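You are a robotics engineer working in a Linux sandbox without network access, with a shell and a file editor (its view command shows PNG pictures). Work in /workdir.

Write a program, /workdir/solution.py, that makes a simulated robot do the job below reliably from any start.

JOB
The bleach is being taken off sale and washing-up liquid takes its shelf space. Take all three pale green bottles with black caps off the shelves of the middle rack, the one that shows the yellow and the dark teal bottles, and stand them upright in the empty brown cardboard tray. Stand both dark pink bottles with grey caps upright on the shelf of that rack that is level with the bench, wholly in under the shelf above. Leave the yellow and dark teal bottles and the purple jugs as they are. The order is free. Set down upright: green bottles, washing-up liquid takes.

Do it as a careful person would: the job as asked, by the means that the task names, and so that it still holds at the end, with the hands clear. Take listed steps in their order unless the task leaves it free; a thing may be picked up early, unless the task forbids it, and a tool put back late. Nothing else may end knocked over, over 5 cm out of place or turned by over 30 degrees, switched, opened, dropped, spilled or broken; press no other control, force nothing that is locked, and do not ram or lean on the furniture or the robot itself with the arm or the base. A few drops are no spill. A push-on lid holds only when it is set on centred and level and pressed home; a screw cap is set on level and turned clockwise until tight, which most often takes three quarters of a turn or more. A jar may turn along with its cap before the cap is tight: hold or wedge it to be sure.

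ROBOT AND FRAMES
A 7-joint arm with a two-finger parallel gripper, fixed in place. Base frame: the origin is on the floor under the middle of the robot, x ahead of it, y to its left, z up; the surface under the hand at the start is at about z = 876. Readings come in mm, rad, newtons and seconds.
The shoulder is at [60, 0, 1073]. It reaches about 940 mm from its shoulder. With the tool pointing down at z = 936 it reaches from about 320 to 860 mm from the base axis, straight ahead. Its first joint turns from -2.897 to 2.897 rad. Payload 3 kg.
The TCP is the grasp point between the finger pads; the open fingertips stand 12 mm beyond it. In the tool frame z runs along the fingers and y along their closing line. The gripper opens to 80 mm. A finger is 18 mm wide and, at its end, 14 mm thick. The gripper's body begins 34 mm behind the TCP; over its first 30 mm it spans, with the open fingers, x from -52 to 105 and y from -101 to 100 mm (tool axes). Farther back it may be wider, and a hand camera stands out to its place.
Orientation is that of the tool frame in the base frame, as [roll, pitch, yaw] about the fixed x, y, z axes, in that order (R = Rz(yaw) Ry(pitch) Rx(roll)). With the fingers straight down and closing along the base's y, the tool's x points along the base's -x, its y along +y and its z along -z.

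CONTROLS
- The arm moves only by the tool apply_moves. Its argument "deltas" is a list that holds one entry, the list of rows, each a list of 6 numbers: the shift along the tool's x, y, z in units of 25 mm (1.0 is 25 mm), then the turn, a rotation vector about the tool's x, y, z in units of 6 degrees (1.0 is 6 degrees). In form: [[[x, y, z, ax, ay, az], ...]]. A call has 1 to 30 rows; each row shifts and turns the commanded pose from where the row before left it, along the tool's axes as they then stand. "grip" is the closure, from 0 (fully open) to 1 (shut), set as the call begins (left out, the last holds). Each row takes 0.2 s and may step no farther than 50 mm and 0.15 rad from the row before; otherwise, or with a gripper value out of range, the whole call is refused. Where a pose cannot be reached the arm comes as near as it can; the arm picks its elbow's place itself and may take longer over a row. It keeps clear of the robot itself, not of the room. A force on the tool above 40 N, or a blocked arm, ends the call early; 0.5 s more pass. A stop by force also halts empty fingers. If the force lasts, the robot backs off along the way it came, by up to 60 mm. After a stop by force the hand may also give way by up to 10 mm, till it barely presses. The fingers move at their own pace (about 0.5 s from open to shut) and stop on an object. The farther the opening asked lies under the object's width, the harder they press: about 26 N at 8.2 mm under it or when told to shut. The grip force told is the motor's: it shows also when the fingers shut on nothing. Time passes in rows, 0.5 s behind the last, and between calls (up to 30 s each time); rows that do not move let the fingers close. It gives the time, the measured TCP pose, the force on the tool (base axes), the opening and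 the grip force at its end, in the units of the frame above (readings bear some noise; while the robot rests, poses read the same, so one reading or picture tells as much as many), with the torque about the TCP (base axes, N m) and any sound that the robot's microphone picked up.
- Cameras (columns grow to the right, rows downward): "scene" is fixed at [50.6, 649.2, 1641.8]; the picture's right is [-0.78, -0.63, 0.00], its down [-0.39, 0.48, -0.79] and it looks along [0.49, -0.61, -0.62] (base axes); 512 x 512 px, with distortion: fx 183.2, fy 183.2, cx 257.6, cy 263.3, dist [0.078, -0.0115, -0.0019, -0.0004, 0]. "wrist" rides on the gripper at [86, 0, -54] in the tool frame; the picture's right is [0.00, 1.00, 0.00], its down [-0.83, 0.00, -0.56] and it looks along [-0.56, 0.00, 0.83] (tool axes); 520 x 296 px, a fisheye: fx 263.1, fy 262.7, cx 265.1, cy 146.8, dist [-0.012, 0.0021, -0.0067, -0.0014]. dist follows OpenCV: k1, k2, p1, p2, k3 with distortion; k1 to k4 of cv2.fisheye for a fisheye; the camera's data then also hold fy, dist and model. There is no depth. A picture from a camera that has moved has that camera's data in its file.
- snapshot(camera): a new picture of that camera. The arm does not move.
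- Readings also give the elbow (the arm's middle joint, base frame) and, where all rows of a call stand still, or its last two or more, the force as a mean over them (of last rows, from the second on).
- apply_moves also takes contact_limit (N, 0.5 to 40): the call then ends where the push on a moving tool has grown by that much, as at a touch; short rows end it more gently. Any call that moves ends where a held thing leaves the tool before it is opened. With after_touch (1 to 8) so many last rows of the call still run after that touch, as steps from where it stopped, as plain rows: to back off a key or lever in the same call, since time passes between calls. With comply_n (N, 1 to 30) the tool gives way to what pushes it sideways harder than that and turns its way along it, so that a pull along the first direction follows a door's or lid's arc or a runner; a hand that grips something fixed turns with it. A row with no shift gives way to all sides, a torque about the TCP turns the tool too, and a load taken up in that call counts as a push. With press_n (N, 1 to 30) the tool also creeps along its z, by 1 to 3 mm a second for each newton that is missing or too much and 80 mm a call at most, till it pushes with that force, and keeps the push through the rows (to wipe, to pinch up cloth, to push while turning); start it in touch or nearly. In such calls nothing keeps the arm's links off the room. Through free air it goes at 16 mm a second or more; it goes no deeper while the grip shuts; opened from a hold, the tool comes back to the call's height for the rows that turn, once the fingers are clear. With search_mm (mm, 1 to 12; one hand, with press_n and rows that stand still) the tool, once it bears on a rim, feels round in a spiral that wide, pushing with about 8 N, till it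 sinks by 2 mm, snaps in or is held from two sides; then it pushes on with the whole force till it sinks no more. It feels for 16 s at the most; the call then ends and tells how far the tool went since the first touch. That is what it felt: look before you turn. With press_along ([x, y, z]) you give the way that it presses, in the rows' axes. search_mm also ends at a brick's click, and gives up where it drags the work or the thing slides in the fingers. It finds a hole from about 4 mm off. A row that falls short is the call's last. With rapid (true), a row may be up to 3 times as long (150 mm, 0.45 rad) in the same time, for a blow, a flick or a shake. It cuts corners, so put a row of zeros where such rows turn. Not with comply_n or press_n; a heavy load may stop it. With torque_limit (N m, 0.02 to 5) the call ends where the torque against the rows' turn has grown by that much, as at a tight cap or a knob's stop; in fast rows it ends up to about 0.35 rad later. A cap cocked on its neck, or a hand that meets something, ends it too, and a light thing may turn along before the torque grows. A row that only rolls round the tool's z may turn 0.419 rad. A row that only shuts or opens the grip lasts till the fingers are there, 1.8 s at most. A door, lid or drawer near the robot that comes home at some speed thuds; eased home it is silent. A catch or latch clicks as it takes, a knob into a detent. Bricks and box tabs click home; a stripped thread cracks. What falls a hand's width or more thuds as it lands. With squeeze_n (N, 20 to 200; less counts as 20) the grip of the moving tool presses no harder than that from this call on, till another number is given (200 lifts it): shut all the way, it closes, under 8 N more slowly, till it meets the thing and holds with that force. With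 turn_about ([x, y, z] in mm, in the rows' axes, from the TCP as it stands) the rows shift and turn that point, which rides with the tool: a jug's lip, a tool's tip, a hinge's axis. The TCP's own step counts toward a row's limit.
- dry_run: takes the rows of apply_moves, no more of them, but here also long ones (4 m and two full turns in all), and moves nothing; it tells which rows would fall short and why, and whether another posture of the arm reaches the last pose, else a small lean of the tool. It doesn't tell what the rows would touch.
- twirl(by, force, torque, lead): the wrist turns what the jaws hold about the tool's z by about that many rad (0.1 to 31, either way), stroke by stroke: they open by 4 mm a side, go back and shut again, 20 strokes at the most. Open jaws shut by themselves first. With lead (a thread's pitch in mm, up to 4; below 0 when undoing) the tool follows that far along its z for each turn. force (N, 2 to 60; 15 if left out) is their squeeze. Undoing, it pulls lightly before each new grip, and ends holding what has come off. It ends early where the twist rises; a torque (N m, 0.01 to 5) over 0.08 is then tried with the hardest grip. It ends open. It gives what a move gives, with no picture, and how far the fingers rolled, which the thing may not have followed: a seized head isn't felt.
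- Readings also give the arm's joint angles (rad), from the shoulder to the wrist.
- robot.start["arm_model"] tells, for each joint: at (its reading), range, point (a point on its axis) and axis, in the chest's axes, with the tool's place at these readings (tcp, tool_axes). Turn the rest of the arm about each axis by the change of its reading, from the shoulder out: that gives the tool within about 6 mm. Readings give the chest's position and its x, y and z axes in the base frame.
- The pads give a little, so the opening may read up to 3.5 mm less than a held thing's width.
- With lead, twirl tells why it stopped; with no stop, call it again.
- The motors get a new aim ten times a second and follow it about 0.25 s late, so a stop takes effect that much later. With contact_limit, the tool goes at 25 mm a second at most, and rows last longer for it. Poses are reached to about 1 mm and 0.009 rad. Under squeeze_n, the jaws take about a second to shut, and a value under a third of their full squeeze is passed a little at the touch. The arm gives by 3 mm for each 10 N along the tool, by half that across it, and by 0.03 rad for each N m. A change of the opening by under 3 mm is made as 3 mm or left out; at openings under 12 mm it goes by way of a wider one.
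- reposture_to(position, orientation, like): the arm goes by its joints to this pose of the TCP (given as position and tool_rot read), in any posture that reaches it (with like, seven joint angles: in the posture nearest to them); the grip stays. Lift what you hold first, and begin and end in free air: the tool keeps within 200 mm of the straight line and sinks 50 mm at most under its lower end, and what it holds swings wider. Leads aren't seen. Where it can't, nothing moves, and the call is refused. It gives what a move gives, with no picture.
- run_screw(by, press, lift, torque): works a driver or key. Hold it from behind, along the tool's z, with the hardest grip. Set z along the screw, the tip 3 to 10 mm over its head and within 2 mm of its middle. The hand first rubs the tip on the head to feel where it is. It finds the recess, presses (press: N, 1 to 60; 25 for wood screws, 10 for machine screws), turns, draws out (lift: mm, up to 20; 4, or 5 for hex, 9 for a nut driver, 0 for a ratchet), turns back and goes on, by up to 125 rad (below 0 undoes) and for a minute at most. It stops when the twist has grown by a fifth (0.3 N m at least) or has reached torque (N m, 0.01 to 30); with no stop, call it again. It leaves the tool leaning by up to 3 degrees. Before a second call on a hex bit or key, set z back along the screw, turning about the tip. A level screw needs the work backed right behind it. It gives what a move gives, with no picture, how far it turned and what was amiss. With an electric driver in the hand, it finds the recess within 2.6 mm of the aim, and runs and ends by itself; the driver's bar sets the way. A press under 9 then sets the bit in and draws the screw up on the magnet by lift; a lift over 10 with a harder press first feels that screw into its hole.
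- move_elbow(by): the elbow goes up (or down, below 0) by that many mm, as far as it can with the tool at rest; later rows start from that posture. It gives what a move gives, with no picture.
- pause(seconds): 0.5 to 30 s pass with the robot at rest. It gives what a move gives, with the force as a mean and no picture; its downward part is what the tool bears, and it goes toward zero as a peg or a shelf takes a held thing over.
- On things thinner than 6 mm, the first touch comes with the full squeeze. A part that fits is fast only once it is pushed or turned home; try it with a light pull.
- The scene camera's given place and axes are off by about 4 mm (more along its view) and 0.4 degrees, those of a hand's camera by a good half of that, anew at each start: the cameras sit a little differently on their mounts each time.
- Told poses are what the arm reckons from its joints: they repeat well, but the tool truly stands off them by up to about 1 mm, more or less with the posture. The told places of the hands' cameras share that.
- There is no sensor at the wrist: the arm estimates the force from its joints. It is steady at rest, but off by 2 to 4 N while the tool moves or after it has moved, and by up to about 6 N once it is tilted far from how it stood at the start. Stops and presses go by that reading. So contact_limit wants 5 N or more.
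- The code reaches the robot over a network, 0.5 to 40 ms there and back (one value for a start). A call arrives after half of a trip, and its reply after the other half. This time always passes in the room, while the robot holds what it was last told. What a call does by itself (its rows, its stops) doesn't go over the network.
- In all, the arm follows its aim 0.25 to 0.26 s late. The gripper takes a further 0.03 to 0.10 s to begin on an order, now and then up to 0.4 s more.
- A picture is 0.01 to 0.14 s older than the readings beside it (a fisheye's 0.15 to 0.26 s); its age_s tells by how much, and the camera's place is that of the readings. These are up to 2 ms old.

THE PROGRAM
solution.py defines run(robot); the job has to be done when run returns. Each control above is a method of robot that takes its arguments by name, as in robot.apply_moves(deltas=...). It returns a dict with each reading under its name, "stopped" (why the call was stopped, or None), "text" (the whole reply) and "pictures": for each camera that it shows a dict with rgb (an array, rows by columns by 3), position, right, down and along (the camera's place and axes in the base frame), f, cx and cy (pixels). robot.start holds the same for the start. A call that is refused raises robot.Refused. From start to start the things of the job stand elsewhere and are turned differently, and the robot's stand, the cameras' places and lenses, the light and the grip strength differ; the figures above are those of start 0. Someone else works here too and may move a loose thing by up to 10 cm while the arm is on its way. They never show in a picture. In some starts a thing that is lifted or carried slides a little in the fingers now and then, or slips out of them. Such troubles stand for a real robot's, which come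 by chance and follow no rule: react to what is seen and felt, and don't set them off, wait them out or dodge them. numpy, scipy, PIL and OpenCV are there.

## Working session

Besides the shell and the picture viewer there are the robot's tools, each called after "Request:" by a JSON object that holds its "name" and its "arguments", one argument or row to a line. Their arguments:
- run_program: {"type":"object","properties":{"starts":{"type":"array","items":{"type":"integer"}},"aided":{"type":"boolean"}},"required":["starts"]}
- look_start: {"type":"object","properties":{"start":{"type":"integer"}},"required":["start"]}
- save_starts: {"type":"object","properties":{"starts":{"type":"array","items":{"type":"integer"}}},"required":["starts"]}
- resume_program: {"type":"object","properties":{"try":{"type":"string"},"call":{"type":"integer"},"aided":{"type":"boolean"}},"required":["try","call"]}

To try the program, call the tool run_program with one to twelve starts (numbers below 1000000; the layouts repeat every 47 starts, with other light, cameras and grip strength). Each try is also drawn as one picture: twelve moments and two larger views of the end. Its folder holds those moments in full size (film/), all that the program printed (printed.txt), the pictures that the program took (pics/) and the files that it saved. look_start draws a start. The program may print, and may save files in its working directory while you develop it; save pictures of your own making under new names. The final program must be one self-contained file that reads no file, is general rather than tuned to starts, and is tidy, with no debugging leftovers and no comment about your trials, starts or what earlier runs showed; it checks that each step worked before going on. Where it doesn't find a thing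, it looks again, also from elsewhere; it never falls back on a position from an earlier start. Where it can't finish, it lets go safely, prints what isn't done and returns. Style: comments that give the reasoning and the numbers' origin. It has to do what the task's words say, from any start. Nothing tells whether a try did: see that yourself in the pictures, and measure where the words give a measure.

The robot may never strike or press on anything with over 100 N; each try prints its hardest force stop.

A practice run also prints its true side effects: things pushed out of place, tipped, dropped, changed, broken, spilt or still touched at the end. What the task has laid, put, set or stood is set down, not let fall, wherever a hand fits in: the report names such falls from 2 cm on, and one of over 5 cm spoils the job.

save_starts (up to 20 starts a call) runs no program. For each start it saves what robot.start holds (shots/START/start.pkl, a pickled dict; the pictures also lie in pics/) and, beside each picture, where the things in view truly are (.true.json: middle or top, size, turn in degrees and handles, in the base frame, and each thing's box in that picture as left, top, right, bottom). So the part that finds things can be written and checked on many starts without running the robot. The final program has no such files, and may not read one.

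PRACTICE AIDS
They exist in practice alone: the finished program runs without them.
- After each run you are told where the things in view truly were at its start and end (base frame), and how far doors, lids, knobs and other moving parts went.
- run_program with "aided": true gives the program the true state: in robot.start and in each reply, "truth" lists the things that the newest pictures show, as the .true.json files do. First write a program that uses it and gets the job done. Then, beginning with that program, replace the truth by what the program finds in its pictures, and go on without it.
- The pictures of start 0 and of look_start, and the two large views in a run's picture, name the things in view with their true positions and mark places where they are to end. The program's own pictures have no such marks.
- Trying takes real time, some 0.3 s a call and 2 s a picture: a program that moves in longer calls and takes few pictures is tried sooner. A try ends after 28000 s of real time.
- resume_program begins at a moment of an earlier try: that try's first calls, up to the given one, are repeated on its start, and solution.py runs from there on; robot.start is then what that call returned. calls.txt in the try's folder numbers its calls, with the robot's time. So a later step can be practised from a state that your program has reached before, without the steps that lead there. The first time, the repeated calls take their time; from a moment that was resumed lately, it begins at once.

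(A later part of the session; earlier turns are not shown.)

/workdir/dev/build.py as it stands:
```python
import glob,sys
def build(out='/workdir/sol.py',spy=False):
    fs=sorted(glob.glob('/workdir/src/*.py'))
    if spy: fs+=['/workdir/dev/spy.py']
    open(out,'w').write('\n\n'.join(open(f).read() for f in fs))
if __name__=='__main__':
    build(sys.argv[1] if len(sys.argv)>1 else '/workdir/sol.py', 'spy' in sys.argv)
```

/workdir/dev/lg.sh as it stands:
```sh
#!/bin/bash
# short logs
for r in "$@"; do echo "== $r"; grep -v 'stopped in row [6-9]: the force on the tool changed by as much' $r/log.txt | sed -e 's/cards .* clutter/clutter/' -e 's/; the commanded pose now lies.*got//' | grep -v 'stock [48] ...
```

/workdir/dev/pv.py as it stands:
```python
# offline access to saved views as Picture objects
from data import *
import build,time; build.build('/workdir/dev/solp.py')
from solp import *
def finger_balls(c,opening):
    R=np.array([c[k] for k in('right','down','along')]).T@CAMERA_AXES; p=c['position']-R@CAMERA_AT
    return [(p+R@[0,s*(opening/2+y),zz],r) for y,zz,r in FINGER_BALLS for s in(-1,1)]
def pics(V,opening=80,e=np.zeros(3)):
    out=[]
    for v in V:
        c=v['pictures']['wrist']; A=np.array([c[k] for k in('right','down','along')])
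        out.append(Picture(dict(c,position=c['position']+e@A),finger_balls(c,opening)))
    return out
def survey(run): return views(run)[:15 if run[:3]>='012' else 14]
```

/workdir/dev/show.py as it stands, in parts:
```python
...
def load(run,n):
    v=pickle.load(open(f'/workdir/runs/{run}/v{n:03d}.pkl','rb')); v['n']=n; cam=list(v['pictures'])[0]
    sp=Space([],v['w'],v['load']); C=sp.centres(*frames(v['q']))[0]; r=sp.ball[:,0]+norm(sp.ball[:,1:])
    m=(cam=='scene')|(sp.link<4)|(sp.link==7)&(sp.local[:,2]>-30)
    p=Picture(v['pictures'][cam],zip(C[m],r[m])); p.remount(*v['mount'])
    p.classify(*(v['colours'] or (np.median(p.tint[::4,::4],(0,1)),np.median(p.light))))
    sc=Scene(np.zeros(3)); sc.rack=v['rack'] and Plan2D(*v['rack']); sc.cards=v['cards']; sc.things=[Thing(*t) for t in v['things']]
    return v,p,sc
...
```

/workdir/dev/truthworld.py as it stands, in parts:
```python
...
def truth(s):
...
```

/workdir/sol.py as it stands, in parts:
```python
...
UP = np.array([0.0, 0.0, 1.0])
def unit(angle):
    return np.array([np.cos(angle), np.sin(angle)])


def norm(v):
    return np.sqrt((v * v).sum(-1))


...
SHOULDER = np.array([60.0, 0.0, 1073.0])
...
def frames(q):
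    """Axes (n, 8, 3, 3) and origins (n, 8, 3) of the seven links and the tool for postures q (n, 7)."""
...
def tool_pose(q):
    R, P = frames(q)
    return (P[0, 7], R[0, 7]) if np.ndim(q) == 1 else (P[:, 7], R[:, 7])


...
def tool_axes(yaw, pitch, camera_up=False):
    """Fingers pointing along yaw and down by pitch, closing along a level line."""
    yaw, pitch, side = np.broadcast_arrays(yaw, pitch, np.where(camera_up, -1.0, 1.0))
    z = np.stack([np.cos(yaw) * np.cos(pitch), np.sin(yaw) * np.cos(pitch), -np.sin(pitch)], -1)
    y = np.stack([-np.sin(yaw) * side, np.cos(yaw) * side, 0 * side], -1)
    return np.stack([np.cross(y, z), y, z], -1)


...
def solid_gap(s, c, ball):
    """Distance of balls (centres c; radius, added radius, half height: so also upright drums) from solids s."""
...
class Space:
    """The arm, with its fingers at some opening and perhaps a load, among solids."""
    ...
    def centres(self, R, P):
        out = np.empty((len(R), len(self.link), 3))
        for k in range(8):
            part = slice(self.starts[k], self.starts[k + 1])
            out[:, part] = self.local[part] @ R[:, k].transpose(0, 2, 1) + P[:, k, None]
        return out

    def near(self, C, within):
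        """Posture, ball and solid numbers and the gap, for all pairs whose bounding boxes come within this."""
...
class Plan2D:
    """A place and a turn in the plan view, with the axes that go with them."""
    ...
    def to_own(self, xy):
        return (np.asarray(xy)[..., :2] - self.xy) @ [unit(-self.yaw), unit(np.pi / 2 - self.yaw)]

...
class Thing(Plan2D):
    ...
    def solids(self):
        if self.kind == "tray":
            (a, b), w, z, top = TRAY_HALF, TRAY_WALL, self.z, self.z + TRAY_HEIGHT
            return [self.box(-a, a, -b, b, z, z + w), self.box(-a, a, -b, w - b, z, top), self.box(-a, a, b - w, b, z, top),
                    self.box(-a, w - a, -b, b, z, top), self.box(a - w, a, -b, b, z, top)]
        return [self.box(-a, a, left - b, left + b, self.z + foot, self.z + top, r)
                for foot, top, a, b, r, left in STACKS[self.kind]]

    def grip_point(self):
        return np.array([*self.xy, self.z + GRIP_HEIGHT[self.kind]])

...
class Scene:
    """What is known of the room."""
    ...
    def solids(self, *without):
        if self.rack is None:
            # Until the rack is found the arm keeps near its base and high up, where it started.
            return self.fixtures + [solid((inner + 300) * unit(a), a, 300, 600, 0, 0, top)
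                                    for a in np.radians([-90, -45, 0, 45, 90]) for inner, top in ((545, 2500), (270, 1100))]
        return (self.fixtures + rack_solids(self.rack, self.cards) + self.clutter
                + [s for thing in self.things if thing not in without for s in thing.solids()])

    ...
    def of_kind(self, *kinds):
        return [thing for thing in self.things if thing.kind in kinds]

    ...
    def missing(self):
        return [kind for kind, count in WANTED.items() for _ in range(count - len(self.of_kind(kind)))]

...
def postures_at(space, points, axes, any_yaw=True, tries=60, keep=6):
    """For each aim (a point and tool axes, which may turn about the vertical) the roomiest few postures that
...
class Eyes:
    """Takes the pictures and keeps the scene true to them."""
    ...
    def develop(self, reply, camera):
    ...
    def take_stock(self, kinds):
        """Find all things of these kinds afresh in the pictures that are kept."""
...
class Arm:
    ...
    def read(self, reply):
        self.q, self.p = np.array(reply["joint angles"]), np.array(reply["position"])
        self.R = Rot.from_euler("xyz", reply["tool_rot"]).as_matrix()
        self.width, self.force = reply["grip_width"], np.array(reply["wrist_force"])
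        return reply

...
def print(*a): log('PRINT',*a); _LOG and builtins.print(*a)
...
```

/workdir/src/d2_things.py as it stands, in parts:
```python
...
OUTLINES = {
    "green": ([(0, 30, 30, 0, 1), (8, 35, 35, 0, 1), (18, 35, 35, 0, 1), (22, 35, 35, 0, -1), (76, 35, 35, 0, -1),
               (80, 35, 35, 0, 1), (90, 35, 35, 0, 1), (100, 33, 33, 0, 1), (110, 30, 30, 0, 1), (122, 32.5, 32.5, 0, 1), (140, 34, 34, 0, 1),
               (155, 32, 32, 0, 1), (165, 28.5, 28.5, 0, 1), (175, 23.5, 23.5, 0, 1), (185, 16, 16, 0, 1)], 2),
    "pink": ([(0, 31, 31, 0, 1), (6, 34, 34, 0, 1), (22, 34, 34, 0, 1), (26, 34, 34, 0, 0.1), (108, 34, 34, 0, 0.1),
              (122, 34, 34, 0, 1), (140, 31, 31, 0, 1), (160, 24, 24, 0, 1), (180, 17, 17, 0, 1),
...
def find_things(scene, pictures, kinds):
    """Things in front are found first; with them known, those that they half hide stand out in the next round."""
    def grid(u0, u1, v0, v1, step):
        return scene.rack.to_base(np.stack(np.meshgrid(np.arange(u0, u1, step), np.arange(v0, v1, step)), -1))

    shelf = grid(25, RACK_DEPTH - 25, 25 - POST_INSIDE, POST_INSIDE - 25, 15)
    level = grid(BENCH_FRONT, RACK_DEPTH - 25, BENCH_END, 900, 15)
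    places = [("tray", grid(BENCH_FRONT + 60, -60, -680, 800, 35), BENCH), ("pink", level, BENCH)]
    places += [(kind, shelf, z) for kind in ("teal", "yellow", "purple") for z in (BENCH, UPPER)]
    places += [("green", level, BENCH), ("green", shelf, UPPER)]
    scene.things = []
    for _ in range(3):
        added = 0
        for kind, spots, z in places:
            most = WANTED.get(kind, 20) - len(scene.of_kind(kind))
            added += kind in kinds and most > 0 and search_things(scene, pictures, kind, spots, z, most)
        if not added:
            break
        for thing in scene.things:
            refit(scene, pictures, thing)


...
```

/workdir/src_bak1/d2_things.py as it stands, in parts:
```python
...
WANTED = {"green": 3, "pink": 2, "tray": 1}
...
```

```bash
cd /workdir && export OMP_NUM_THREADS=1 && python3 dev/build.py sol.py && sed -n 12,30p dev/truthworld.py && cat > dev/t24.py <<'E'
from truthworld import *
np.set_printoptions(suppress=True,precision=0,linewidth=200)
def world(s):
    d,rack,goods,green,pink,tray,cards,clutter=truth(s)
    sc=Scene(np.array(d['pictures']['scene']['position'])); sc.rack=rack; sc.things=goods+green; sc.cards=cards
    return sc,green
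if __name__=='__main__':
  P=np.array([-20,-10,-3,4,10,16,22,29])
  for s,i in ((17,0),(17,1),(19,0),(21,2)):
    sc,green=world(s); t=green[i]; print('layout',s,sc.rack.to_own(t.xy),'pitches',P)
    sp=Space(sc.solids(*green),46)
    for up in (0,1):
      for roll in (-45,-32,-20,-10,0,10,20,32,45):
        ax=np.array([tool_axes(0.0,np.radians(p),up)@Rot.from_euler('z',np.radians(roll)).as_matrix() for p in P])
        q,gap,aim=postures_at(sp,t.grip_point()+2*UP,ax,tries=80)
        g=np.array([gap[aim==k].max(initial=-99) for k in range(len(P))])
        if g.max()>-8:
            z=tool_pose(q[gap.argmax()])[1][:,2]; print('  up',up,'roll',roll,g,'yaw %.0f'%np.degrees(np.arctan2(z[1],z[0])-sc.rack.yaw))
E
python3 dev/t24.py
```

```text
    green=[Thing('green',t['centre'][:2],t['foot_top_z'][0]) for t in T if t['name']=='bleach bottle']
    pink=[Thing('pink',t['centre'][:2],876.) for t in T if t['name']=='washing-up liquid bottle']
    t=[t for t in T if t['name']=='tray'][0]; tray=Plan2D(t['top'][:2],np.radians(t['yaw']))
    cards=[(-470,-368,1250),(322,426,1250),(-368,-266,1613),(165,267,1613)]
    clutter=[rack.box(-112,-52,-742,-628,876,1146),rack.box(-95,-20,-215,-125,876,908),rack.box(-160,-30,540,700,876,1010),rack.box(-250,-20,800,1000,876,1050)]
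    return d,rack,goods,green,pink,tray,cards,clutter
layout 17 [ 180. -179.] pitches [-20 -10  -3   4  10  16  22  29]
  up 1 roll -45 [-99.   2.   3. -99. -99. -99.  -1. -99.] yaw -81
layout 17 [182. 183.] pitches [-20 -10  -3   4  10  16  22  29]
  up 0 roll -45 [-99. -99.  -7. -32. -99. -25. -99. -14.] yaw 81
  up 0 roll -20 [-99. -99.  -8. -99. -99. -26. -99. -16.] yaw 80
  up 0 roll -10 [-99.   1.   7.   5. -32. -99. -21. -17.] yaw 81
  up 0 roll 0 [  1.   9.  10.   5. -99. -99. -99. -22.] yaw 81
  up 0 roll 10 [ 10.  12.  10.   6. -99. -99.  -3. -28.] yaw 80
  up 0 roll 20 [ 11.  11.  10.   6. -99.   3.  -1. -20.] yaw 80
  up 0 roll 32 [ -3.  -3.  -2.   1. -26. -33. -99. -13.] yaw 80
  up 1 roll -45 [-99. -99.  -7. -99. -99. -99. -99. -15.] yaw 80
  up 1 roll -20 [-99. -99. -99.  -2. -99. -21. -99. -15.] yaw 79
  up 1 roll -10 [-99. -99.   7. -99. -32. -99. -99. -10.] yaw 81
  up 1 roll 0 [  1.   9.  10.   5. -99. -99. -99. -14.] yaw 81
  up 1 roll 10 [ 10.  11.  10.   5. -99. -99.  -5. -17.] yaw 80
  up 1 roll 20 [ 11.  11.   9. -13.  -2.   3.  -1. -99.] yaw 80
  up 1 roll 32 [ 13.  10.   6.  -5.   9.  14.  -1. -19.] yaw 53
  up 1 roll 45 [ 11.  11. -99.   7.  13.  18.  -1. -14.] yaw 56
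layout 19 [ 189. -180.] pitches [-20 -10  -3   4  10  16  22  29]
  up 0 roll -45 [ -6.  -4.  -9. -17. -99. -99. -99. -99.] yaw 74
  up 0 roll -32 [-99. -99. -15.  -1.  -1.  -2.  -3. -99.] yaw -85
  up 0 roll 32 [-99.  -4.  -8. -99. -99. -99. -99. -99.] yaw 74
  up 1 roll -45 [  5.  12.  14.  12.  12.  13.  -1. -99.] yaw -85
  up 1 roll -32 [-99. -99.  -2. -99.  -1.  -3.  -3. -99.] yaw -85
layout 21 [252. -22.] pitches [-20 -10  -3   4  10  16  22  29]
  up 0 roll -45 [  1.  13.  18.  28.  23. -99. -99. -99.] yaw 3
  up 0 roll -32 [  4.  13.  18.  30.  19. -99. -99. -99.] yaw 3
  up 0 roll -20 [ 15.  12.  17.  24.   9. -99. -99. -99.] yaw 2
  up 0 roll -10 [ 19.  12.  17.  22. -99. -99. -99. -99.] yaw 2
  up 0 roll 0 [ 15.  11.  16.  20. -99. -99. -99. -99.] yaw 2
  up 0 roll 10 [  9.  11.  16.  20. -99. -99. -99. -99.] yaw 2
  up 0 roll 20 [-99.  11.  17.  22. -99. -99. -99. -99.] yaw 2
  up 0 roll 32 [-99.   8.  17.  25.  17. -99. -99. -99.] yaw 2
  up 0 roll 45 [-99.  -0.  14.  28.  21. -99. -99. -99.] yaw 2
  up 1 roll -45 [ 15.  13.  18.  35.  30. -99. -99. -99.] yaw 6
  up 1 roll -32 [ 17.  13.  21.  30.  19. -99. -99. -99.] yaw 3
  up 1 roll -20 [ 21.  12.  17.  21.   7. -99. -99. -99.] yaw 2
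  up 1 roll -10 [ 19.  11.  17.  18. -99. -99. -99. -99.] yaw 3
  up 1 roll 0 [ 16.  11.  16.  17. -99. -99. -99. -99.] yaw 3
  up 1 roll 10 [ 14.  11.  16.  18. -99. -99. -99. -99.] yaw 4
  up 1 roll 20 [ 12.  11.  17.  21.   8. -99. -99. -99.] yaw 2
  up 1 roll 32 [  9.  11.  17.  25.  17. -99. -99. -99.] yaw 2
  up 1 roll 45 [  9.  11.  17.  28.  21. -99. -99. -99.] yaw 2
```

```bash
cd /workdir && export OMP_NUM_THREADS=1 && cat > dev/t25.py <<'E'
from t24 import *
import sol
OFF=np.zeros(3); _ae=sol.aim_error
def ae(R,P,*a):
    P=P.copy(); P[:,7]+=R[:,7]@OFF; return _ae(R,P,*a)
sol.aim_error=ae
P=np.array([-20,-12,-4,4,10,16,22])
for s,i in ((17,0),(17,1),(19,0)):
    sc,green=world(s); t=green[i]; print('layout',s,sc.rack.to_own(t.xy),'pitches',P)
    for dy,dz in ((20,0),(-20,0),(20,6),(-20,6)):
     OFF[:]=0,dy,dz
     sp=Space(sc.solids(*green),80)
     for up in (0,1):
      for roll in (-20,-9,0,9,20):
        ax=np.array([tool_axes(0.0,np.radians(p),up)@Rot.from_euler('z',np.radians(roll)).as_matrix() for p in P])
        q,gap,aim=postures_at(sp,t.grip_point()+3*UP,ax,tries=60)
        g=np.array([gap[aim==k].max(initial=-99) for k in range(len(P))])
        if g.max()>(11 if (s,i)==(17,1) else -4):
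            z=tool_pose(q[gap.argmax()])[1][:,2]; print('  off',dy,dz,'up',up,'roll',roll,g,'yaw %.0f'%np.degrees(np.arctan2(z[1],z[0])-sc.rack.yaw))
E
python3 dev/t25.py
```

```text
layout 17 [ 180. -179.] pitches [-20 -12  -4   4  10  16  22]
layout 17 [182. 183.] pitches [-20 -12  -4   4  10  16  22]
layout 19 [ 189. -180.] pitches [-20 -12  -4   4  10  16  22]
  off 20 0 up 1 roll -20 [-99. -99. -99. -99. -99.  -2.   1.] yaw -78
  off -20 0 up 0 roll -20 [-99. -99. -99. -99.  -3.  -2.   1.] yaw -78
  off 20 6 up 1 roll -20 [-99. -99. -99. -99. -99.  -2.   1.] yaw -78
  off -20 6 up 0 roll -20 [-99. -99. -99. -99. -99.  -3.   1.] yaw -79
```

```bash
cd /workdir && export OMP_NUM_THREADS=1 && cat > dev/t26.py <<'E'
from t24 import *
# brute force: clearance of the hand + flange alone, and the reach, for yaw x pitch x roll
def limit(sp,sc,q):
    C=sp.centres(*frames(q)); n,b,k,d=sp.near(C,40)
    return [(int(sp.link[b[i]]),sp.local[b[i]].astype(int).tolist(),sc.rack.to_own(sp.solids[k[i]][:2]).astype(int).tolist(),int(sp.solids[k[i]][7]+sp.solids[k[i]][8]-876),int(d[i])) for i in np.argsort(d)[:3]]
for s,i in ((19,0),(17,0)):
    sc,green=world(s); t=green[i]; print('layout',s)
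    sp=Space(sc.solids(*green),80); hand=sp.link>=6
    for dy in (0,20):
      for up in (0,1):
        for roll in (0,9,20):
          best=[]
          for yaw in range(-110,111,5):
            for p in range(-20,35,5):
              for sr in ((1,-1) if roll else (1,)):
                R=tool_axes(sc.rack.yaw+np.radians(yaw),np.radians(p),up)@Rot.from_euler('z',np.radians(sr*roll)).as_matrix()
                y=R[:,1]*np.sign(R[:2,1]@unit(sc.rack.yaw))
                tcp=t.grip_point()+3*UP+dy*y
                loc=sp.local[hand]-np.where(sp.link[hand]==6,207,0)[:,None]*UP
                C=tcp+loc@R.T
                g=solid_gap(sp.solids[:,None],C,sp.ball[hand]).min()
                w=tcp-207*R[:,2]-SHOULDER; along=w@R[:,2]; far=np.hypot(along,np.sqrt(w@w-along**2)-88)
                best.append((g,yaw,p,sr*roll,far))
          best=np.array(best); ok=best[best[:,4]<716]
          print('  dy',dy,'up',up,'roll',roll,'any',best[best[:,0].argmax()],'reachable',ok[ok[:,0].argmax()])
E
python3 dev/t26.py
```

```text
layout 19
  dy 0 up 0 roll 0 any [ 27. 110.   0.   0. 855.] reachable [-18.  70.  25.   0. 707.]
  dy 0 up 0 roll 9 any [ 29. 110.  25.  -9. 846.] reachable [-10.  70.  30.   9. 710.]
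  dy 0 up 0 roll 20 any [ 33. 110. -20.  20. 849.] reachable [ -3.  70.  20.  20. 705.]
  dy 0 up 1 roll 0 any [ 27. 110.   0.   0. 855.] reachable [-18.  70.  25.   0. 707.]
  dy 0 up 1 roll 9 any [ 29. 110.  -5.   9. 855.] reachable [-10.  70.  30.   9. 710.]
  dy 0 up 1 roll 20 any [ 33. 110. -20.  20. 849.] reachable [ -3.  70.  20.  20. 705.]
  dy 20 up 0 roll 0 any [ 38. 110.  15.   0. 868.] reachable [ -8.  65.  30.   0. 714.]
  dy 20 up 0 roll 9 any [ 39. 110.  15.   9. 868.] reachable [ -3.  65.  30.   9. 713.]
  dy 20 up 0 roll 20 any [ 42. 110.   0.  20. 870.] reachable [  5.  65.  30.  20. 712.]
  dy 20 up 1 roll 0 any [ 35. 110.  -5.   0. 870.] reachable [ -8.  65.  30.   0. 714.]
  dy 20 up 1 roll 9 any [ 37. 110.  -5.   9. 870.] reachable [ -3.  65.  30.   9. 713.]
  dy 20 up 1 roll 20 any [ 42. 110.   0.  20. 870.] reachable [  5.  65.  30.  20. 712.]
layout 17
  dy 0 up 0 roll 0 any [ 19. 110. -10.   0. 911.] reachable [-25. -75.  30.   0. 712.]
  dy 0 up 0 roll 9 any [ 21. 110. -20.   9. 905.] reachable [-23. -75.  15.  -9. 703.]
  dy 0 up 0 roll 20 any [ 24. 110. -20.  20. 905.] reachable [-18. -65.  30. -20. 686.]
  dy 0 up 1 roll 0 any [ 19. 110. -10.   0. 911.] reachable [-24. -30.  30.   0. 636.]
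  dy 0 up 1 roll 9 any [ 21. 110. -20.   9. 905.] reachable [-23. -75.  15.  -9. 703.]
  dy 0 up 1 roll 20 any [ 24. 110. -20.  20. 905.] reachable [-18. -65.  30. -20. 686.]
  dy 20 up 0 roll 0 any [ 31. 110.  20.   0. 920.] reachable [-19. -65.  30.   0. 704.]
  dy 20 up 0 roll 9 any [ 32. 110.  15.   9. 923.] reachable [-14. -65.  30.  -9. 703.]
  dy 20 up 0 roll 20 any [ 35. 110.   0.  20. 926.] reachable [ -5. -70.  30. -20. 714.]
  dy 20 up 1 roll 0 any [ 29. 110.   0.   0. 927.] reachable [-19. -65.  30.   0. 704.]
  dy 20 up 1 roll 9 any [ 30. 110.   0.   9. 927.] reachable [-14. -65.  30.  -9. 703.]
  dy 20 up 1 roll 20 any [ 35. 110.   0.  20. 926.] reachable [ -5. -70.  30. -20. 714.]
```

```bash
cd /workdir && export OMP_NUM_THREADS=1 && bash dev/lg.sh runs/022_start71 | grep -v hang | cut -c1-200; grep -h hang runs/022_start55/log.txt | head -4;  grep -h hang runs/022_start59/log.txt | head -2; grep -h MOVE runs/022_start{59,61,65,70}/log.txt | awk '{print}' | grep -v ' -\?0.0, ' 
```

```text
== runs/022_start71
 101.9 stock 15 pics up to 15 cpu 13.3 robot [-567. -316.] yaw -45.1 goods 13 clutter [(-357.0, -580.0, 320), (-82.0, -230.0, 50)]  
 101.9      tray [-189.   81.] err 1.3; pink [-286.  415.] err 2.9; pink [-163. -480.] err 2.2; green [ 148. -385.] err 1.5; green [308. -52.] err 2.8; green [131. -21.]U err 0.6;
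 117.5 MOVE green [308. -52.] 876.0 -> [-93. 130.] up [-1.0, 0.0, -0.07] len 137 57 cpu 3.7
 160.2 stopped stopped in row 18: the held thing left the tool; the commanded pose is now the measured one F [-1.1 -2.2  3.9] z 1117.0
 160.2    width 0.0 F [-1.1 -2.2  3.9] at [73.  7.] 1117.0
 160.2    SLID [  6. -31. -43.] tilt 2 w 0.0 at [73.  7.] 1117.0
 160.2 RAISED follow Slipped a bottle slipped out of the fingers at [73.  7.] 1117.0 F [-1.1 -2.2  3.9]
 161.5 PRINT Looking again: a bottle slipped out of the fingers.
 254.3 stock 11 pics up to 41 cpu 9.2 robot [-568. -316.] yaw -45.1 goods 14 clutter [(-362.0, -580.0, 320), (-82.0, -225.0, 50)]  
 254.3      tray [-189.   80.] err 1.6; pink [-164. -479.] err 2.9; pink [-287.  411.] err 4.1; green [99. -7.] err 0.9; green [ 148. -385.] err 2.6; green [131. -21.]U err 0.6;
 265.9 MOVE green [ 148. -385.] 876.0 -> [-93. 130.] up [-0.96, -0.0, -0.28] len 187 79 cpu 3.7
 323.8    put green [-93. 130.] tcp above nominal 0.7 
 326.1 MOVE green [99. -7.] 876.0 -> [-190.  127.] up [-0.93, 0.0, -0.37] len 253 62 cpu 3.1
 379.6    put green [-191.  127.] tcp above nominal 0.4 
 381.9 MOVE green [131. -21.] 1250.0 -> [-90.  36.] up [-0.96, -0.0, -0.28] len 120 66 cpu 1.5
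 424.1    put green [-89.  36.] tcp above nominal 0.6 
 426.3 MOVE pink [-287.  411.] 876.0 -> [  85. -300.] up [-1.0, -0.0, -0.07] len 104 124 cpu 12.7
 490.9    put pink [  85. -300.] tcp above nominal 0.0 
 493.1 MOVE pink [-164. -479.] 876.0 -> [85. 75.] up [-0.87, 0.0, -0.48] len 125 90 cpu 3.7
 544.0    put pink [84. 76.] tcp above nominal 0.9 
 546.3 no move; pending [] cpu 0.0
 623.9 stock 11 pics up to 124 cpu 9.9 robot [-569. -314.] yaw -44.9 goods 14 clutter [(-362.0, -585.0, 320), (-82.0, -225.0, 50), (-22.0, 120.0, 40)]  
 623.9      tray [-237.  125.] err 63.1; pink [82. 93.] err 4.1; pink [  81. -298.] err 2.5; green [-92.  33.] err 1.1; green [-97. 134.] err 2.2; green [-192.  135.] err 5.0;
 636.0 MOVE green [-97. 134.] 876.0 -> [-188.  221.] up [-0.09, -0.0, -1.0] len 65 31 cpu 1.4
 680.7    put green [-189.  221.] tcp above nominal -5.3 
 683.0 MOVE green [-92.  33.] 876.0 -> [-284.  126.] up [-0.09, 0.0, -1.0] len 68 35 cpu 1.0
 717.2 DOUBT scene 151 held tcp [-111.  -20.] 1165.0 about [-237.  125.] now [('tray', [-234.0, 106.0], 'err 50.3')]
 717.2 way_to 0 None cpu 0.0
 717.2 way_to 4 [-198.    5.] cpu 0.2
 728.1    put green [-198.    4.] tcp above nominal -1.7 UNSURE
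 796.1 stock 11 pics up to 164 cpu 9.5 robot [-568. -316.] yaw -45.0 goods 14 clutter [(-357.0, -575.0, 320), (-82.0, -225.0, 50)]  
 796.1      tray [-190.   58.] err 1.8; pink [82. 93.] err 4.6; pink [  82. -299.] err 2.3; green [-201.    5.] err 1.2; green [-187.  112.] err 3.9; green [-190.  219.] err 1.9;
 807.6 MOVE green [-190.  219.] 876.0 -> [-90.  98.] up [-0.09, 0.0, -1.0] len 83 24 cpu 1.2
 836.5 stopped stopped in row 4: the held thing left the tool; the commanded pose is now the measured one F [ 0.2 -0.3 -0.7] z 1106.5
 836.5    width 0.0 F [ 0.2 -0.3 -0.7] at [-192.  227.] 1106.5
 836.5    SLID [ -6. -12. -32.] tilt 1 w 0.0 at [-192.  227.] 1106.5
 836.5 RAISED follow Slipped a bottle slipped out of the fingers at [-192.  227.] 1106.5 F [ 0.2 -0.3 -0.7]
 837.8 PRINT Looking again: a bottle slipped out of the fingers.
 906.0 stock 11 pics up to 190 cpu 9.2 robot [-569. -314.] yaw -45.0 goods 14 clutter [(-362.0, -580.0, 320), (-82.0, -225.0, 50)]  
 906.0      tray [-190.   58.] err 3.3; pink [81. 93.] err 4.7; pink [  82. -298.] err 2.0; green [-200.    7.] err 0.4; green [-186.  113.] err 5.0; green [-187.  217.] err 2.8;
 917.2 MOVE green [-187.  217.] 876.0 -> [-90.  99.] up [-0.09, -0.0, -1.0] len 54 27 cpu 1.1
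 954.3    put green [-91.  99.] tcp above nominal 0.2 
 956.6 no move; pending [] cpu 0.0
1020.9 stock 11 pics up to 216 cpu 9.9 robot [-569. -314.] yaw -44.9 goods 14 clutter [(-362.0, -580.0, 320), (-82.0, -225.0, 50)]  
1020.9      pink [82. 93.] err 4.1; pink [  82. -299.] err 1.5; green [-92.  97.] err 1.9; green [-201.    8.] err 0.9; green [-187.  114.] err 5.0; tray [-191.   59.] err 2.5;
1032.8 no move; pending [] cpu 0.0
1032.8 PRINT Done: all five bottles are seen in their places.
 145.8    hang 27 -4.0 w 29.3
 148.4    hang 28 -4.0 w 29.3
 207.7    hang 41 2.0 w 29.1
 210.3    hang 42 11.0 w 29.1
 133.5    hang 27 6.0 w 29.4
 136.9    hang 28 -5.0 w 29.4
```

```bash
cd /workdir/dev && export OMP_NUM_THREADS=1 && cat resurvey.py | head -30; python3 show.py 022_start71:114,115,116,117,118,119,125,126
```

```text
# redo a run's first survey offline with the present code
from show import *
import tab,os; os.chdir('/workdir')
from t7 import GOODS,NAMES
class A: holding=None
def truth0(run):
    d,T=tab.load(startof(run)%47); a,o,u,v=tab.rack(T); R=Plan2D(o-7.5*u,a)
    G=[Thing(k,R.to_base([x+7.5,y]),z,a+np.radians(w)) for k,x,y,z,w in GOODS]
    for t in T:
        if t['name'] in NAMES:
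            c=t.get('centre') or t['top']; G.append(Thing(NAMES[t['name']],c[:2],1250. if c[2]>1250 else 876.,np.radians(t['yaw'])))
    return R,G
def redo(run,last=15,first=1,stock=True):
    V=[pickle.load(open(f'/workdir/runs/{run}/v{n:03d}.pkl','rb')) for n in range(1,last+1)]
    arm=A(); arm.q,arm.width=V[0]['q'],V[0]['w']; rob=A(); rob.start=V[0]; sc=Scene(np.zeros(3)); e=Eyes(rob,arm,sc)
    for n,v in enumerate(V[1:],2):
        if 'wrist' in v['pictures'] and v['tag']=='look':
            arm.q,arm.width=v['q'],v['w']; p=e.develop(v,'wrist'); p.n=n; e.pictures.append(p)
        if n==8: e.remount(mount_error(e.pictures),np.zeros(3)); sc.rack=truth0(run)[0]
    e.pictures[0].n=1
    if first>1: e.pictures=[p for p in e.pictures if p.n>=first]
    if stock: e.take_stock(OUTLINES)
    return e,sc
if __name__=='__main__':
    ims=[]
    for a in sys.argv[1:]:
        run,idx=a.split(':'); e,sc=redo(run); R,T=truth0(run); tt=[t for t in T if t.kind=='tray'][0]
        print(run,R.to_own(sc.tray.xy)-R.to_own(tt.xy),np.degrees(sc.tray.yaw-tt.yaw)%180,e.mounts['wrist'])
        sc.things=T
        for n in map(int,idx.split(',')): ims+=draw(None,e.pictures[n-1],sc)
```

View /workdir/pics/t.png

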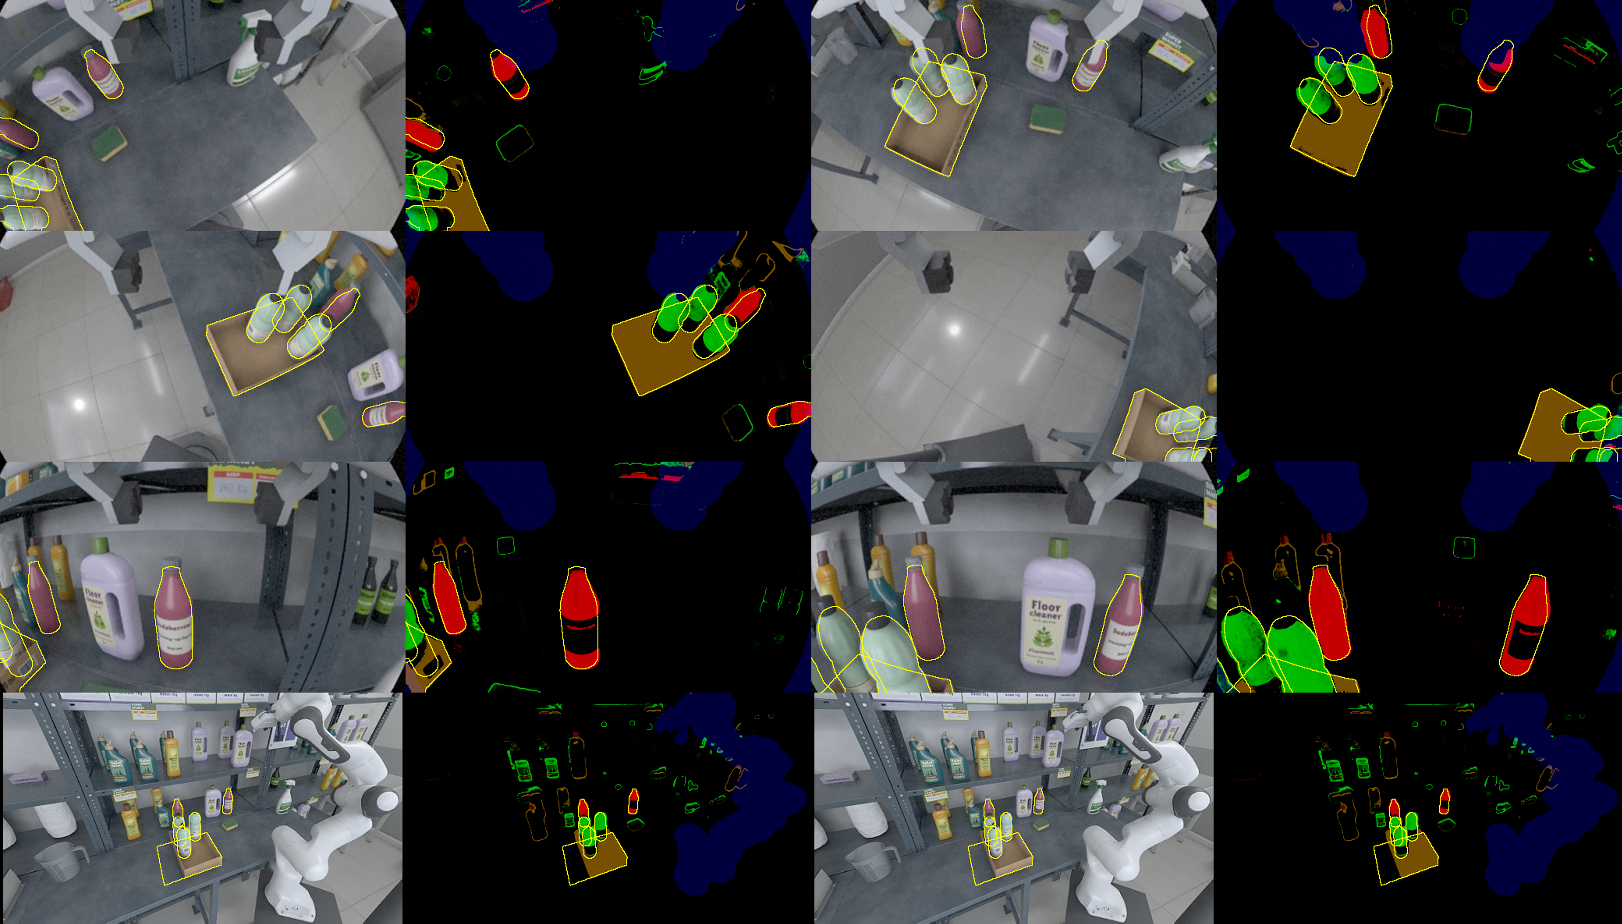

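```bash
cd /workdir && export OMP_NUM_THREADS=1 && python3 - <<'E'
def sub(p,a,b):
    s=open(p).read(); assert a in s,(p,a); open(p,'w').write(s.replace(a,b))
sub('src/d2_things.py','''    for _ in range(3):
        added = 0
''','''    for turn in range(3):
        added = 0
        if turn == 1 and scene.tray:  # with bottles in it, the tray fits as well crosswise until they are known
            scene.things.remove(scene.tray)
''')
E
cat > dev/again.py <<'E'
# redo any survey of a run offline: python3 again.py 'glob' [which]
from show import *
import glob,os
NAMES={'bleach bottle':'green','washing-up liquid bottle':'pink','tray':'tray'}
class A: holding=None
def surveys(run):
    out=[[]]
    for f in sorted(glob.glob(f'/workdir/runs/{run}/v*.pkl')):
        v=pickle.load(open(f,'rb')); v['n']=int(f[-7:-4])
        if v['tag']=='look' and 'wrist' in v['pictures']: out[-1].append(v)
        elif v['tag']=='look': out[-1].append(v); out.append([])
    return [g for g in out if g]
def redo(G,stock=True,most=15):
    last=G[-1]; V=[v for v in G if 'wrist' in v['pictures']][:most]
    arm=A(); arm.q,arm.width=V[0]['q'],V[0]['w']; rob=A(); rob.start=V[0]; sc=Scene(np.zeros(3)); e=Eyes(rob,arm,sc); e.pictures=[]
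    e.mounts['wrist']=V[-1]['mount'].copy(); sc.rack=Plan2D(*last['rack'])
    for v in V:
        arm.q,arm.width=v['q'],v['w']; p=e.develop(v,'wrist'); p.n=v['n']; e.pictures.append(p)
    T={}
    for v in G:
        for t in v['truth']:
            if t['name'] in NAMES: c=t.get('centre') or t['top']; T[(NAMES[t['name']],round(c[0]),round(c[1]),1250 if c[2]>1250 else 876)]=t
    if stock: e.take_stock(OUTLINES)
    return e,sc,T
if __name__=='__main__':
  for r in sorted(glob.glob('/workdir/runs/'+sys.argv[1])):
    run=os.path.basename(r); S=surveys(run)
    for k in ([int(x) for x in sys.argv[2].split(',')] if len(sys.argv)>2 else range(len(S))):
        t0=time.time(); e,sc,T=redo(S[k])
        print(run,k,'cpu %.0f'%(time.time()-t0),*[f"{x.kind[0]} {min([norm(np.array(k[1:3])-x.xy) for k in T if k[0]==x.kind and k[3]==x.z],default=-1):.1f}" for x in sorted(sc.of_kind(*WANTED),key=lambda t:t.kind)],'goods',len(sc.things)-len(sc.of_kind(*WANTED)),sc.missing(),flush=True)
E
cd dev; (python3 again.py '022_start7*' > /tmp/a.txt &  python3 again.py '022_start6[1568]' -1 > /tmp/b.txt; wait); cat /tmp/a.txt /tmp/b.txt; python3 show.py 022_start61:66,67 022_start64:33,34 022_start55:41,42 022_start59:27,28
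```

```text
022_start70 0 cpu 13 g 0.9 g 2.1 g 0.5 p 1.1 p 1.5 t 0.8 goods 14 []
022_start70 1 cpu 10 g 2.9 g 4.8 g 1.8 p 2.1 p 3.7 t 0.5 goods 14 []
022_start71 0 cpu 12 g 1.2 g 2.6 g 0.3 p 2.8 p 2.8 t 2.2 goods 13 []
022_start71 1 cpu 10 g 0.9 g 2.5 g 0.5 p 3.0 p 3.8 t 1.9 goods 14 []
022_start71 2 cpu 10 g 1.5 g 2.5 g 5.4 p 2.9 p 2.2 t 2.7 goods 14 []
022_start71 3 cpu 10 g 1.0 g 4.2 g 2.4 p 4.4 p 2.3 t 1.7 goods 14 []
022_start71 4 cpu 10 g 0.1 g 4.6 g 0.7 p 4.1 p 2.2 t 1.7 goods 14 []
022_start71 5 cpu 12 g 2.1 g 0.7 g 4.9 p 4.3 p 1.7 t 2.7 goods 14 []
022_start61 -1 cpu 9 g 1.0 g 2.8 g 0.5 p 5.8 p 5.6 t 2.1 goods 13 []
022_start65 -1 cpu 9 g 2.6 g 0.9 g 0.5 p 3.5 p 3.3 t 2.6 goods 13 []
022_start66 -1 cpu 9 g 0.6 g 1.7 g 4.0 p 4.2 p 3.0 t 3.4 goods 13 []
022_start68 -1 cpu 10 g 4.6 g 8.8 g 3.3 p 4.7 p 3.8 t 2.7 goods 13 []
```

View /workdir/pics/t.png

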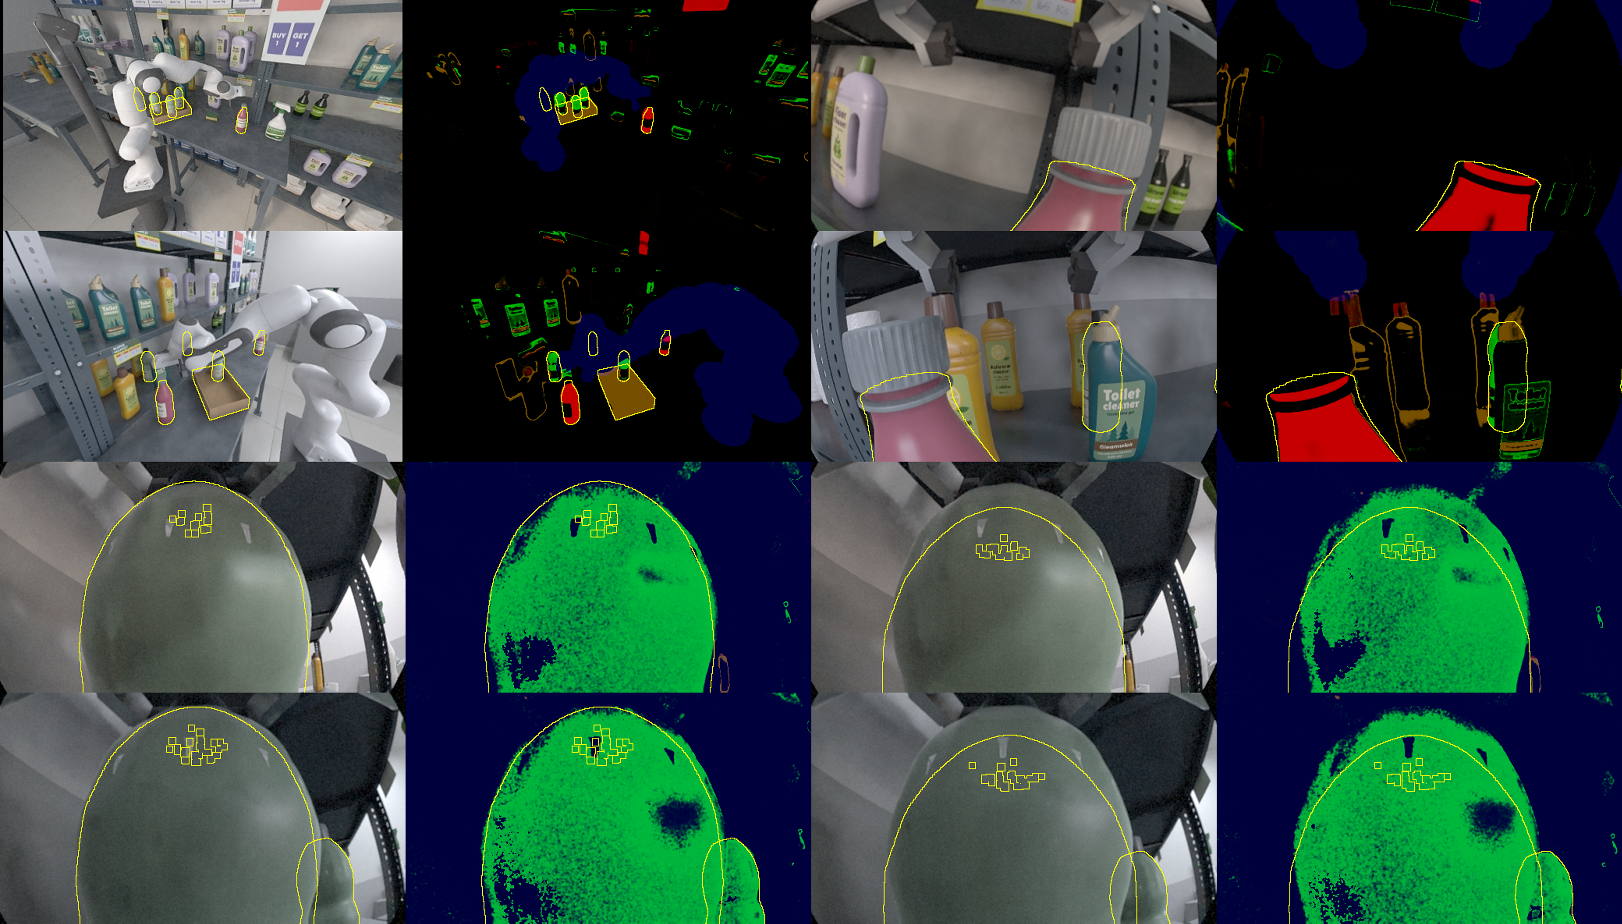

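```bash
cd /workdir/dev && export OMP_NUM_THREADS=1 && cat > t27.py <<'E'
from show import *
import glob,os
def top(p,kind):
    share=np.float32(p.shares[kind]); c=int(p.lens['cx'])
    rows=ndimage.uniform_filter1d(share[:,c-25:c+25].mean(1),15)
    return len(rows)-1-int(np.argmax(rows[::-1]>.5)) if 0 else int(np.argmax(rows[::-1]>.5))
for r in sorted(glob.glob('/workdir/runs/022*')):
    run=os.path.basename(r); out=[]
    for f in sorted(glob.glob(r+'/v*.pkl')):
        v=pickle.load(open(f,'rb'))
        if v['tag']=='hang':
            v,p,sc=load(run,int(f[-7:-4])); kind=min(sc.of_kind('green','pink'),key=lambda t:norm(t.xy-tool_pose(v['q'])[0][:2])).kind
            out.append(f'{kind[0]}{top(p,kind)}')
    print(run,*out)
E
python3 t27.py; cat t17.py | head -40
```

```text
022_start55 g37 g38 g36 g36 g63 g63 p47 p47 p34 p34
022_start59 g25 g27 g21 g22 g34 g34 p22 p22 p35 p35
022_start61 g48 g48 g62 g57 g65 g65 p44 p44 p40 p40
022_start64 g42 g42 p43 p43 p35 p35
022_start65 g52 g52 g48 g48 g34 g34 g47 g47 p48 p47 p32 p32
022_start66 g43 g43 g33 g34 p45 p45 p44 p44
022_start67 g40 g10 g10 g41 g39 g55 g55 p41 p41 p27 p27
022_start68 g52 g50 g64 g61 p43 p43 p46 p46
022_start70 g36 g36 g39 g39 p39 p39 p26 p26 g37 g35
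022_start71 g22 g23 g46 g46 g58 g58 g45 g46 p23 p23 p48 p47 g92 g92 g88 g89 g90 g90 g99 g99
from resurvey import *
np.set_printoptions(suppress=True,linewidth=200)
def verdict(sc,p,th):
    ev=Evidence(sc,[p],th.kind,th); (pro,),(con,)=ev.weigh(th.pose[None],th.z,8.)
    if pro+con<800: return None
    pose,px,sh=ev.fit(th.pose,th.z); gain=(px*(2-1/max(sh,.01))-(pro-con))/(pro+con)
    sight,off=th.xy-p.position[:2],pose[:2]-th.xy; d=norm(sight); w=sight/d
    return [pro+con,pro/(pro+con),gain,off@w/d,off[0]*w[1]-off[1]*w[0],norm(off),sh]
rows=[]
for run in sum([runs(a) for a in sys.argv[1:]],[]):
    R,T=truth0(run)
    for v in views(run,['check']):
        if 'wrist' not in v['pictures']: continue
        v,p,sc=load(run,v['n']); tcp=tool_pose(v['q'])[0]
        for th in sc.pending():
            m=[x for x in T if x.kind==th.kind and x.z==th.z and norm(x.xy-th.xy)<18]
            if not m: continue
            true=m[0].xy; d=norm(th.grip_point()-tcp)
            for k,size in enumerate((1.5,20,40,80)):
                th.xy=true+size*unit(RNG.uniform(0,6.3)); r=verdict(sc,p,th)
                if r is None and k==0: break
                rows.append([startof(run),v['n'],th.kind=='pink',d,size]+(r or [0]*7))
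            th.xy=true
np.save('/tmp/rows%s.npy'%sys.argv[1][:3],np.array(rows))
```

```bash
cd /workdir/dev && export OMP_NUM_THREADS=1 && cat > track.py <<'E'
# python3 track.py run from to : true places of the job's bottles in each picture, when they change
from show import *
run=sys.argv[1]; last={}
for n in range(int(sys.argv[2]),int(sys.argv[3])+1):
    v=pickle.load(open(f'/workdir/runs/{run}/v{n:03d}.pkl','rb')); R=Plan2D(*v['rack']); p,A=tool_pose(v['q'])
    new=[]
    for t in v['truth']:
        if t['name'] in ('bleach bottle','washing-up liquid bottle','tray'):
            c=np.array(t.get('centre') or t['top']); k=(t['name'][0],*R.to_own(c).round().astype(int).tolist(),int(c[2]),t.get('tilt'))
            if not any(o[0]==k[0] and norm(np.subtract(o[1:4],k[1:4]))<2.5 for o in last): last[k]=1; new.append(k)
    print(n,v['t'],v['tag'],'tcp',R.to_own(p).round(),p[2].round(),'yaw %.0f'%np.degrees(np.arctan2(A[1,2],A[0,2])-R.yaw),'w',v['w'],new if n>int(sys.argv[2]) else '')
E
python3 track.py 022_start71 108 115; awk '$1>535 && $1<565 {printf "%s  q %.2f %.2f %.2f %.2f %.2f %.2f %.2f p %.0f %.0f %.0f F %s %s %s w %s\n",$1,$2,$3,$4,$5,$6,$7,$8,$9,$10,$11,$12,$13,$14,$15}' ../runs/022_start71/trace.txt; grep -E ' 5[456][0-9]\.[0-9] s' ../runs/022_start71/calls.txt | tr '\n' ';'
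```

```text
108 517.6 check tcp [-164. -480.] 1079.0 yaw -84 w 61.6 
109 519.8 hang tcp [-164. -480.] 1079.0 yaw -84 w 30.4 []
110 522.5 hang tcp [-164. -480.] 1093.0 yaw -84 w 30.4 [('w', -162, -481, 997, 0)]
111 524.4 tray tcp [-136. -427.] 1117.0 yaw -77 w 30.4 [('w', -134, -428, 1021, 0)]
112 529.1 tray tcp [ -29. -118.] 1150.0 yaw -29 w 30.4 [('w', -26, -118, 1054, 0)]
113 536.7 tray tcp [ 65. -17.] 1113.0 yaw -4 w 30.4 [('w', 68, -16, 1017, 1)]
114 560.6 look tcp [-272. -419.] 1361.0 yaw 150 w 61.6 [('w', 86, 92, 982, 0)]
115 565.6 look tcp [-251. -173.] 1360.0 yaw 200 w 61.6 []
536.7  q -1.50 0.08 1.16 2.14 -1.70 0.49 1.92 p 659 -236 1113 F -0.3 -0.7 4.5 w 30.4
541.4  q -1.22 0.43 1.11 1.95 -1.83 0.73 1.82 p 738 -186 1092 F 0.9 -0.6 2.8 w 30.4
544.0  q -1.22 0.47 1.12 1.96 -1.88 0.75 1.85 p 738 -185 1079 F 0.1 -0.8 4.4 w 30.4
545.2  q -1.22 0.47 1.12 1.96 -1.88 0.75 1.85 p 738 -185 1079 F 0.7 -0.6 3.7 w 61.6
546.3  q -1.22 0.46 1.12 1.96 -1.87 0.75 1.84 p 737 -186 1078 F 1.2 -1.0 4.0 w 61.6
547.5  q -1.22 0.46 1.12 1.96 -1.87 0.75 1.84 p 737 -186 1078 F 1.3 -1.1 4.0 w 61.6
554.6  q -0.91 0.07 1.07 2.00 -1.39 1.69 1.16 p 601 -136 1214 F -1.2 -1.4 2.9 w 61.6
559.6  q -1.24 -0.54 -0.04 1.80 -0.01 2.09 0.03 p 136 -282 1361 F 0.6 1.7 -0.4 w 61.6
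560.6  q -1.24 -0.54 -0.04 1.80 -0.01 2.09 0.03 p 136 -282 1360 F 0.9 1.5 -0.8 w 61.6
561.8  q -1.24 -0.54 -0.04 1.80 -0.01 2.09 0.03 p 136 -282 1360 F 0.9 1.4 -0.6 w 61.6
564.6  q -0.90 -0.57 0.27 1.80 0.11 2.10 -0.20 p 325 -123 1359 F -0.1 -0.4 1.0 w 61.6
373 541.4 s apply_moves;374 544.0 s apply_moves;375 545.2 s apply_moves;376 546.3 s apply_moves;377 547.5 s apply_moves;378 554.6 s apply_moves;379 559.6 s apply_moves;380 560.6 s pause;381 560.6 s snapshot;382 561.8 s apply_moves;383 564.6 s apply_moves;384 565.6 s pause;385 565.7 s snapshot;386 566.9 s apply_moves;387 569.2 s apply_moves;
```

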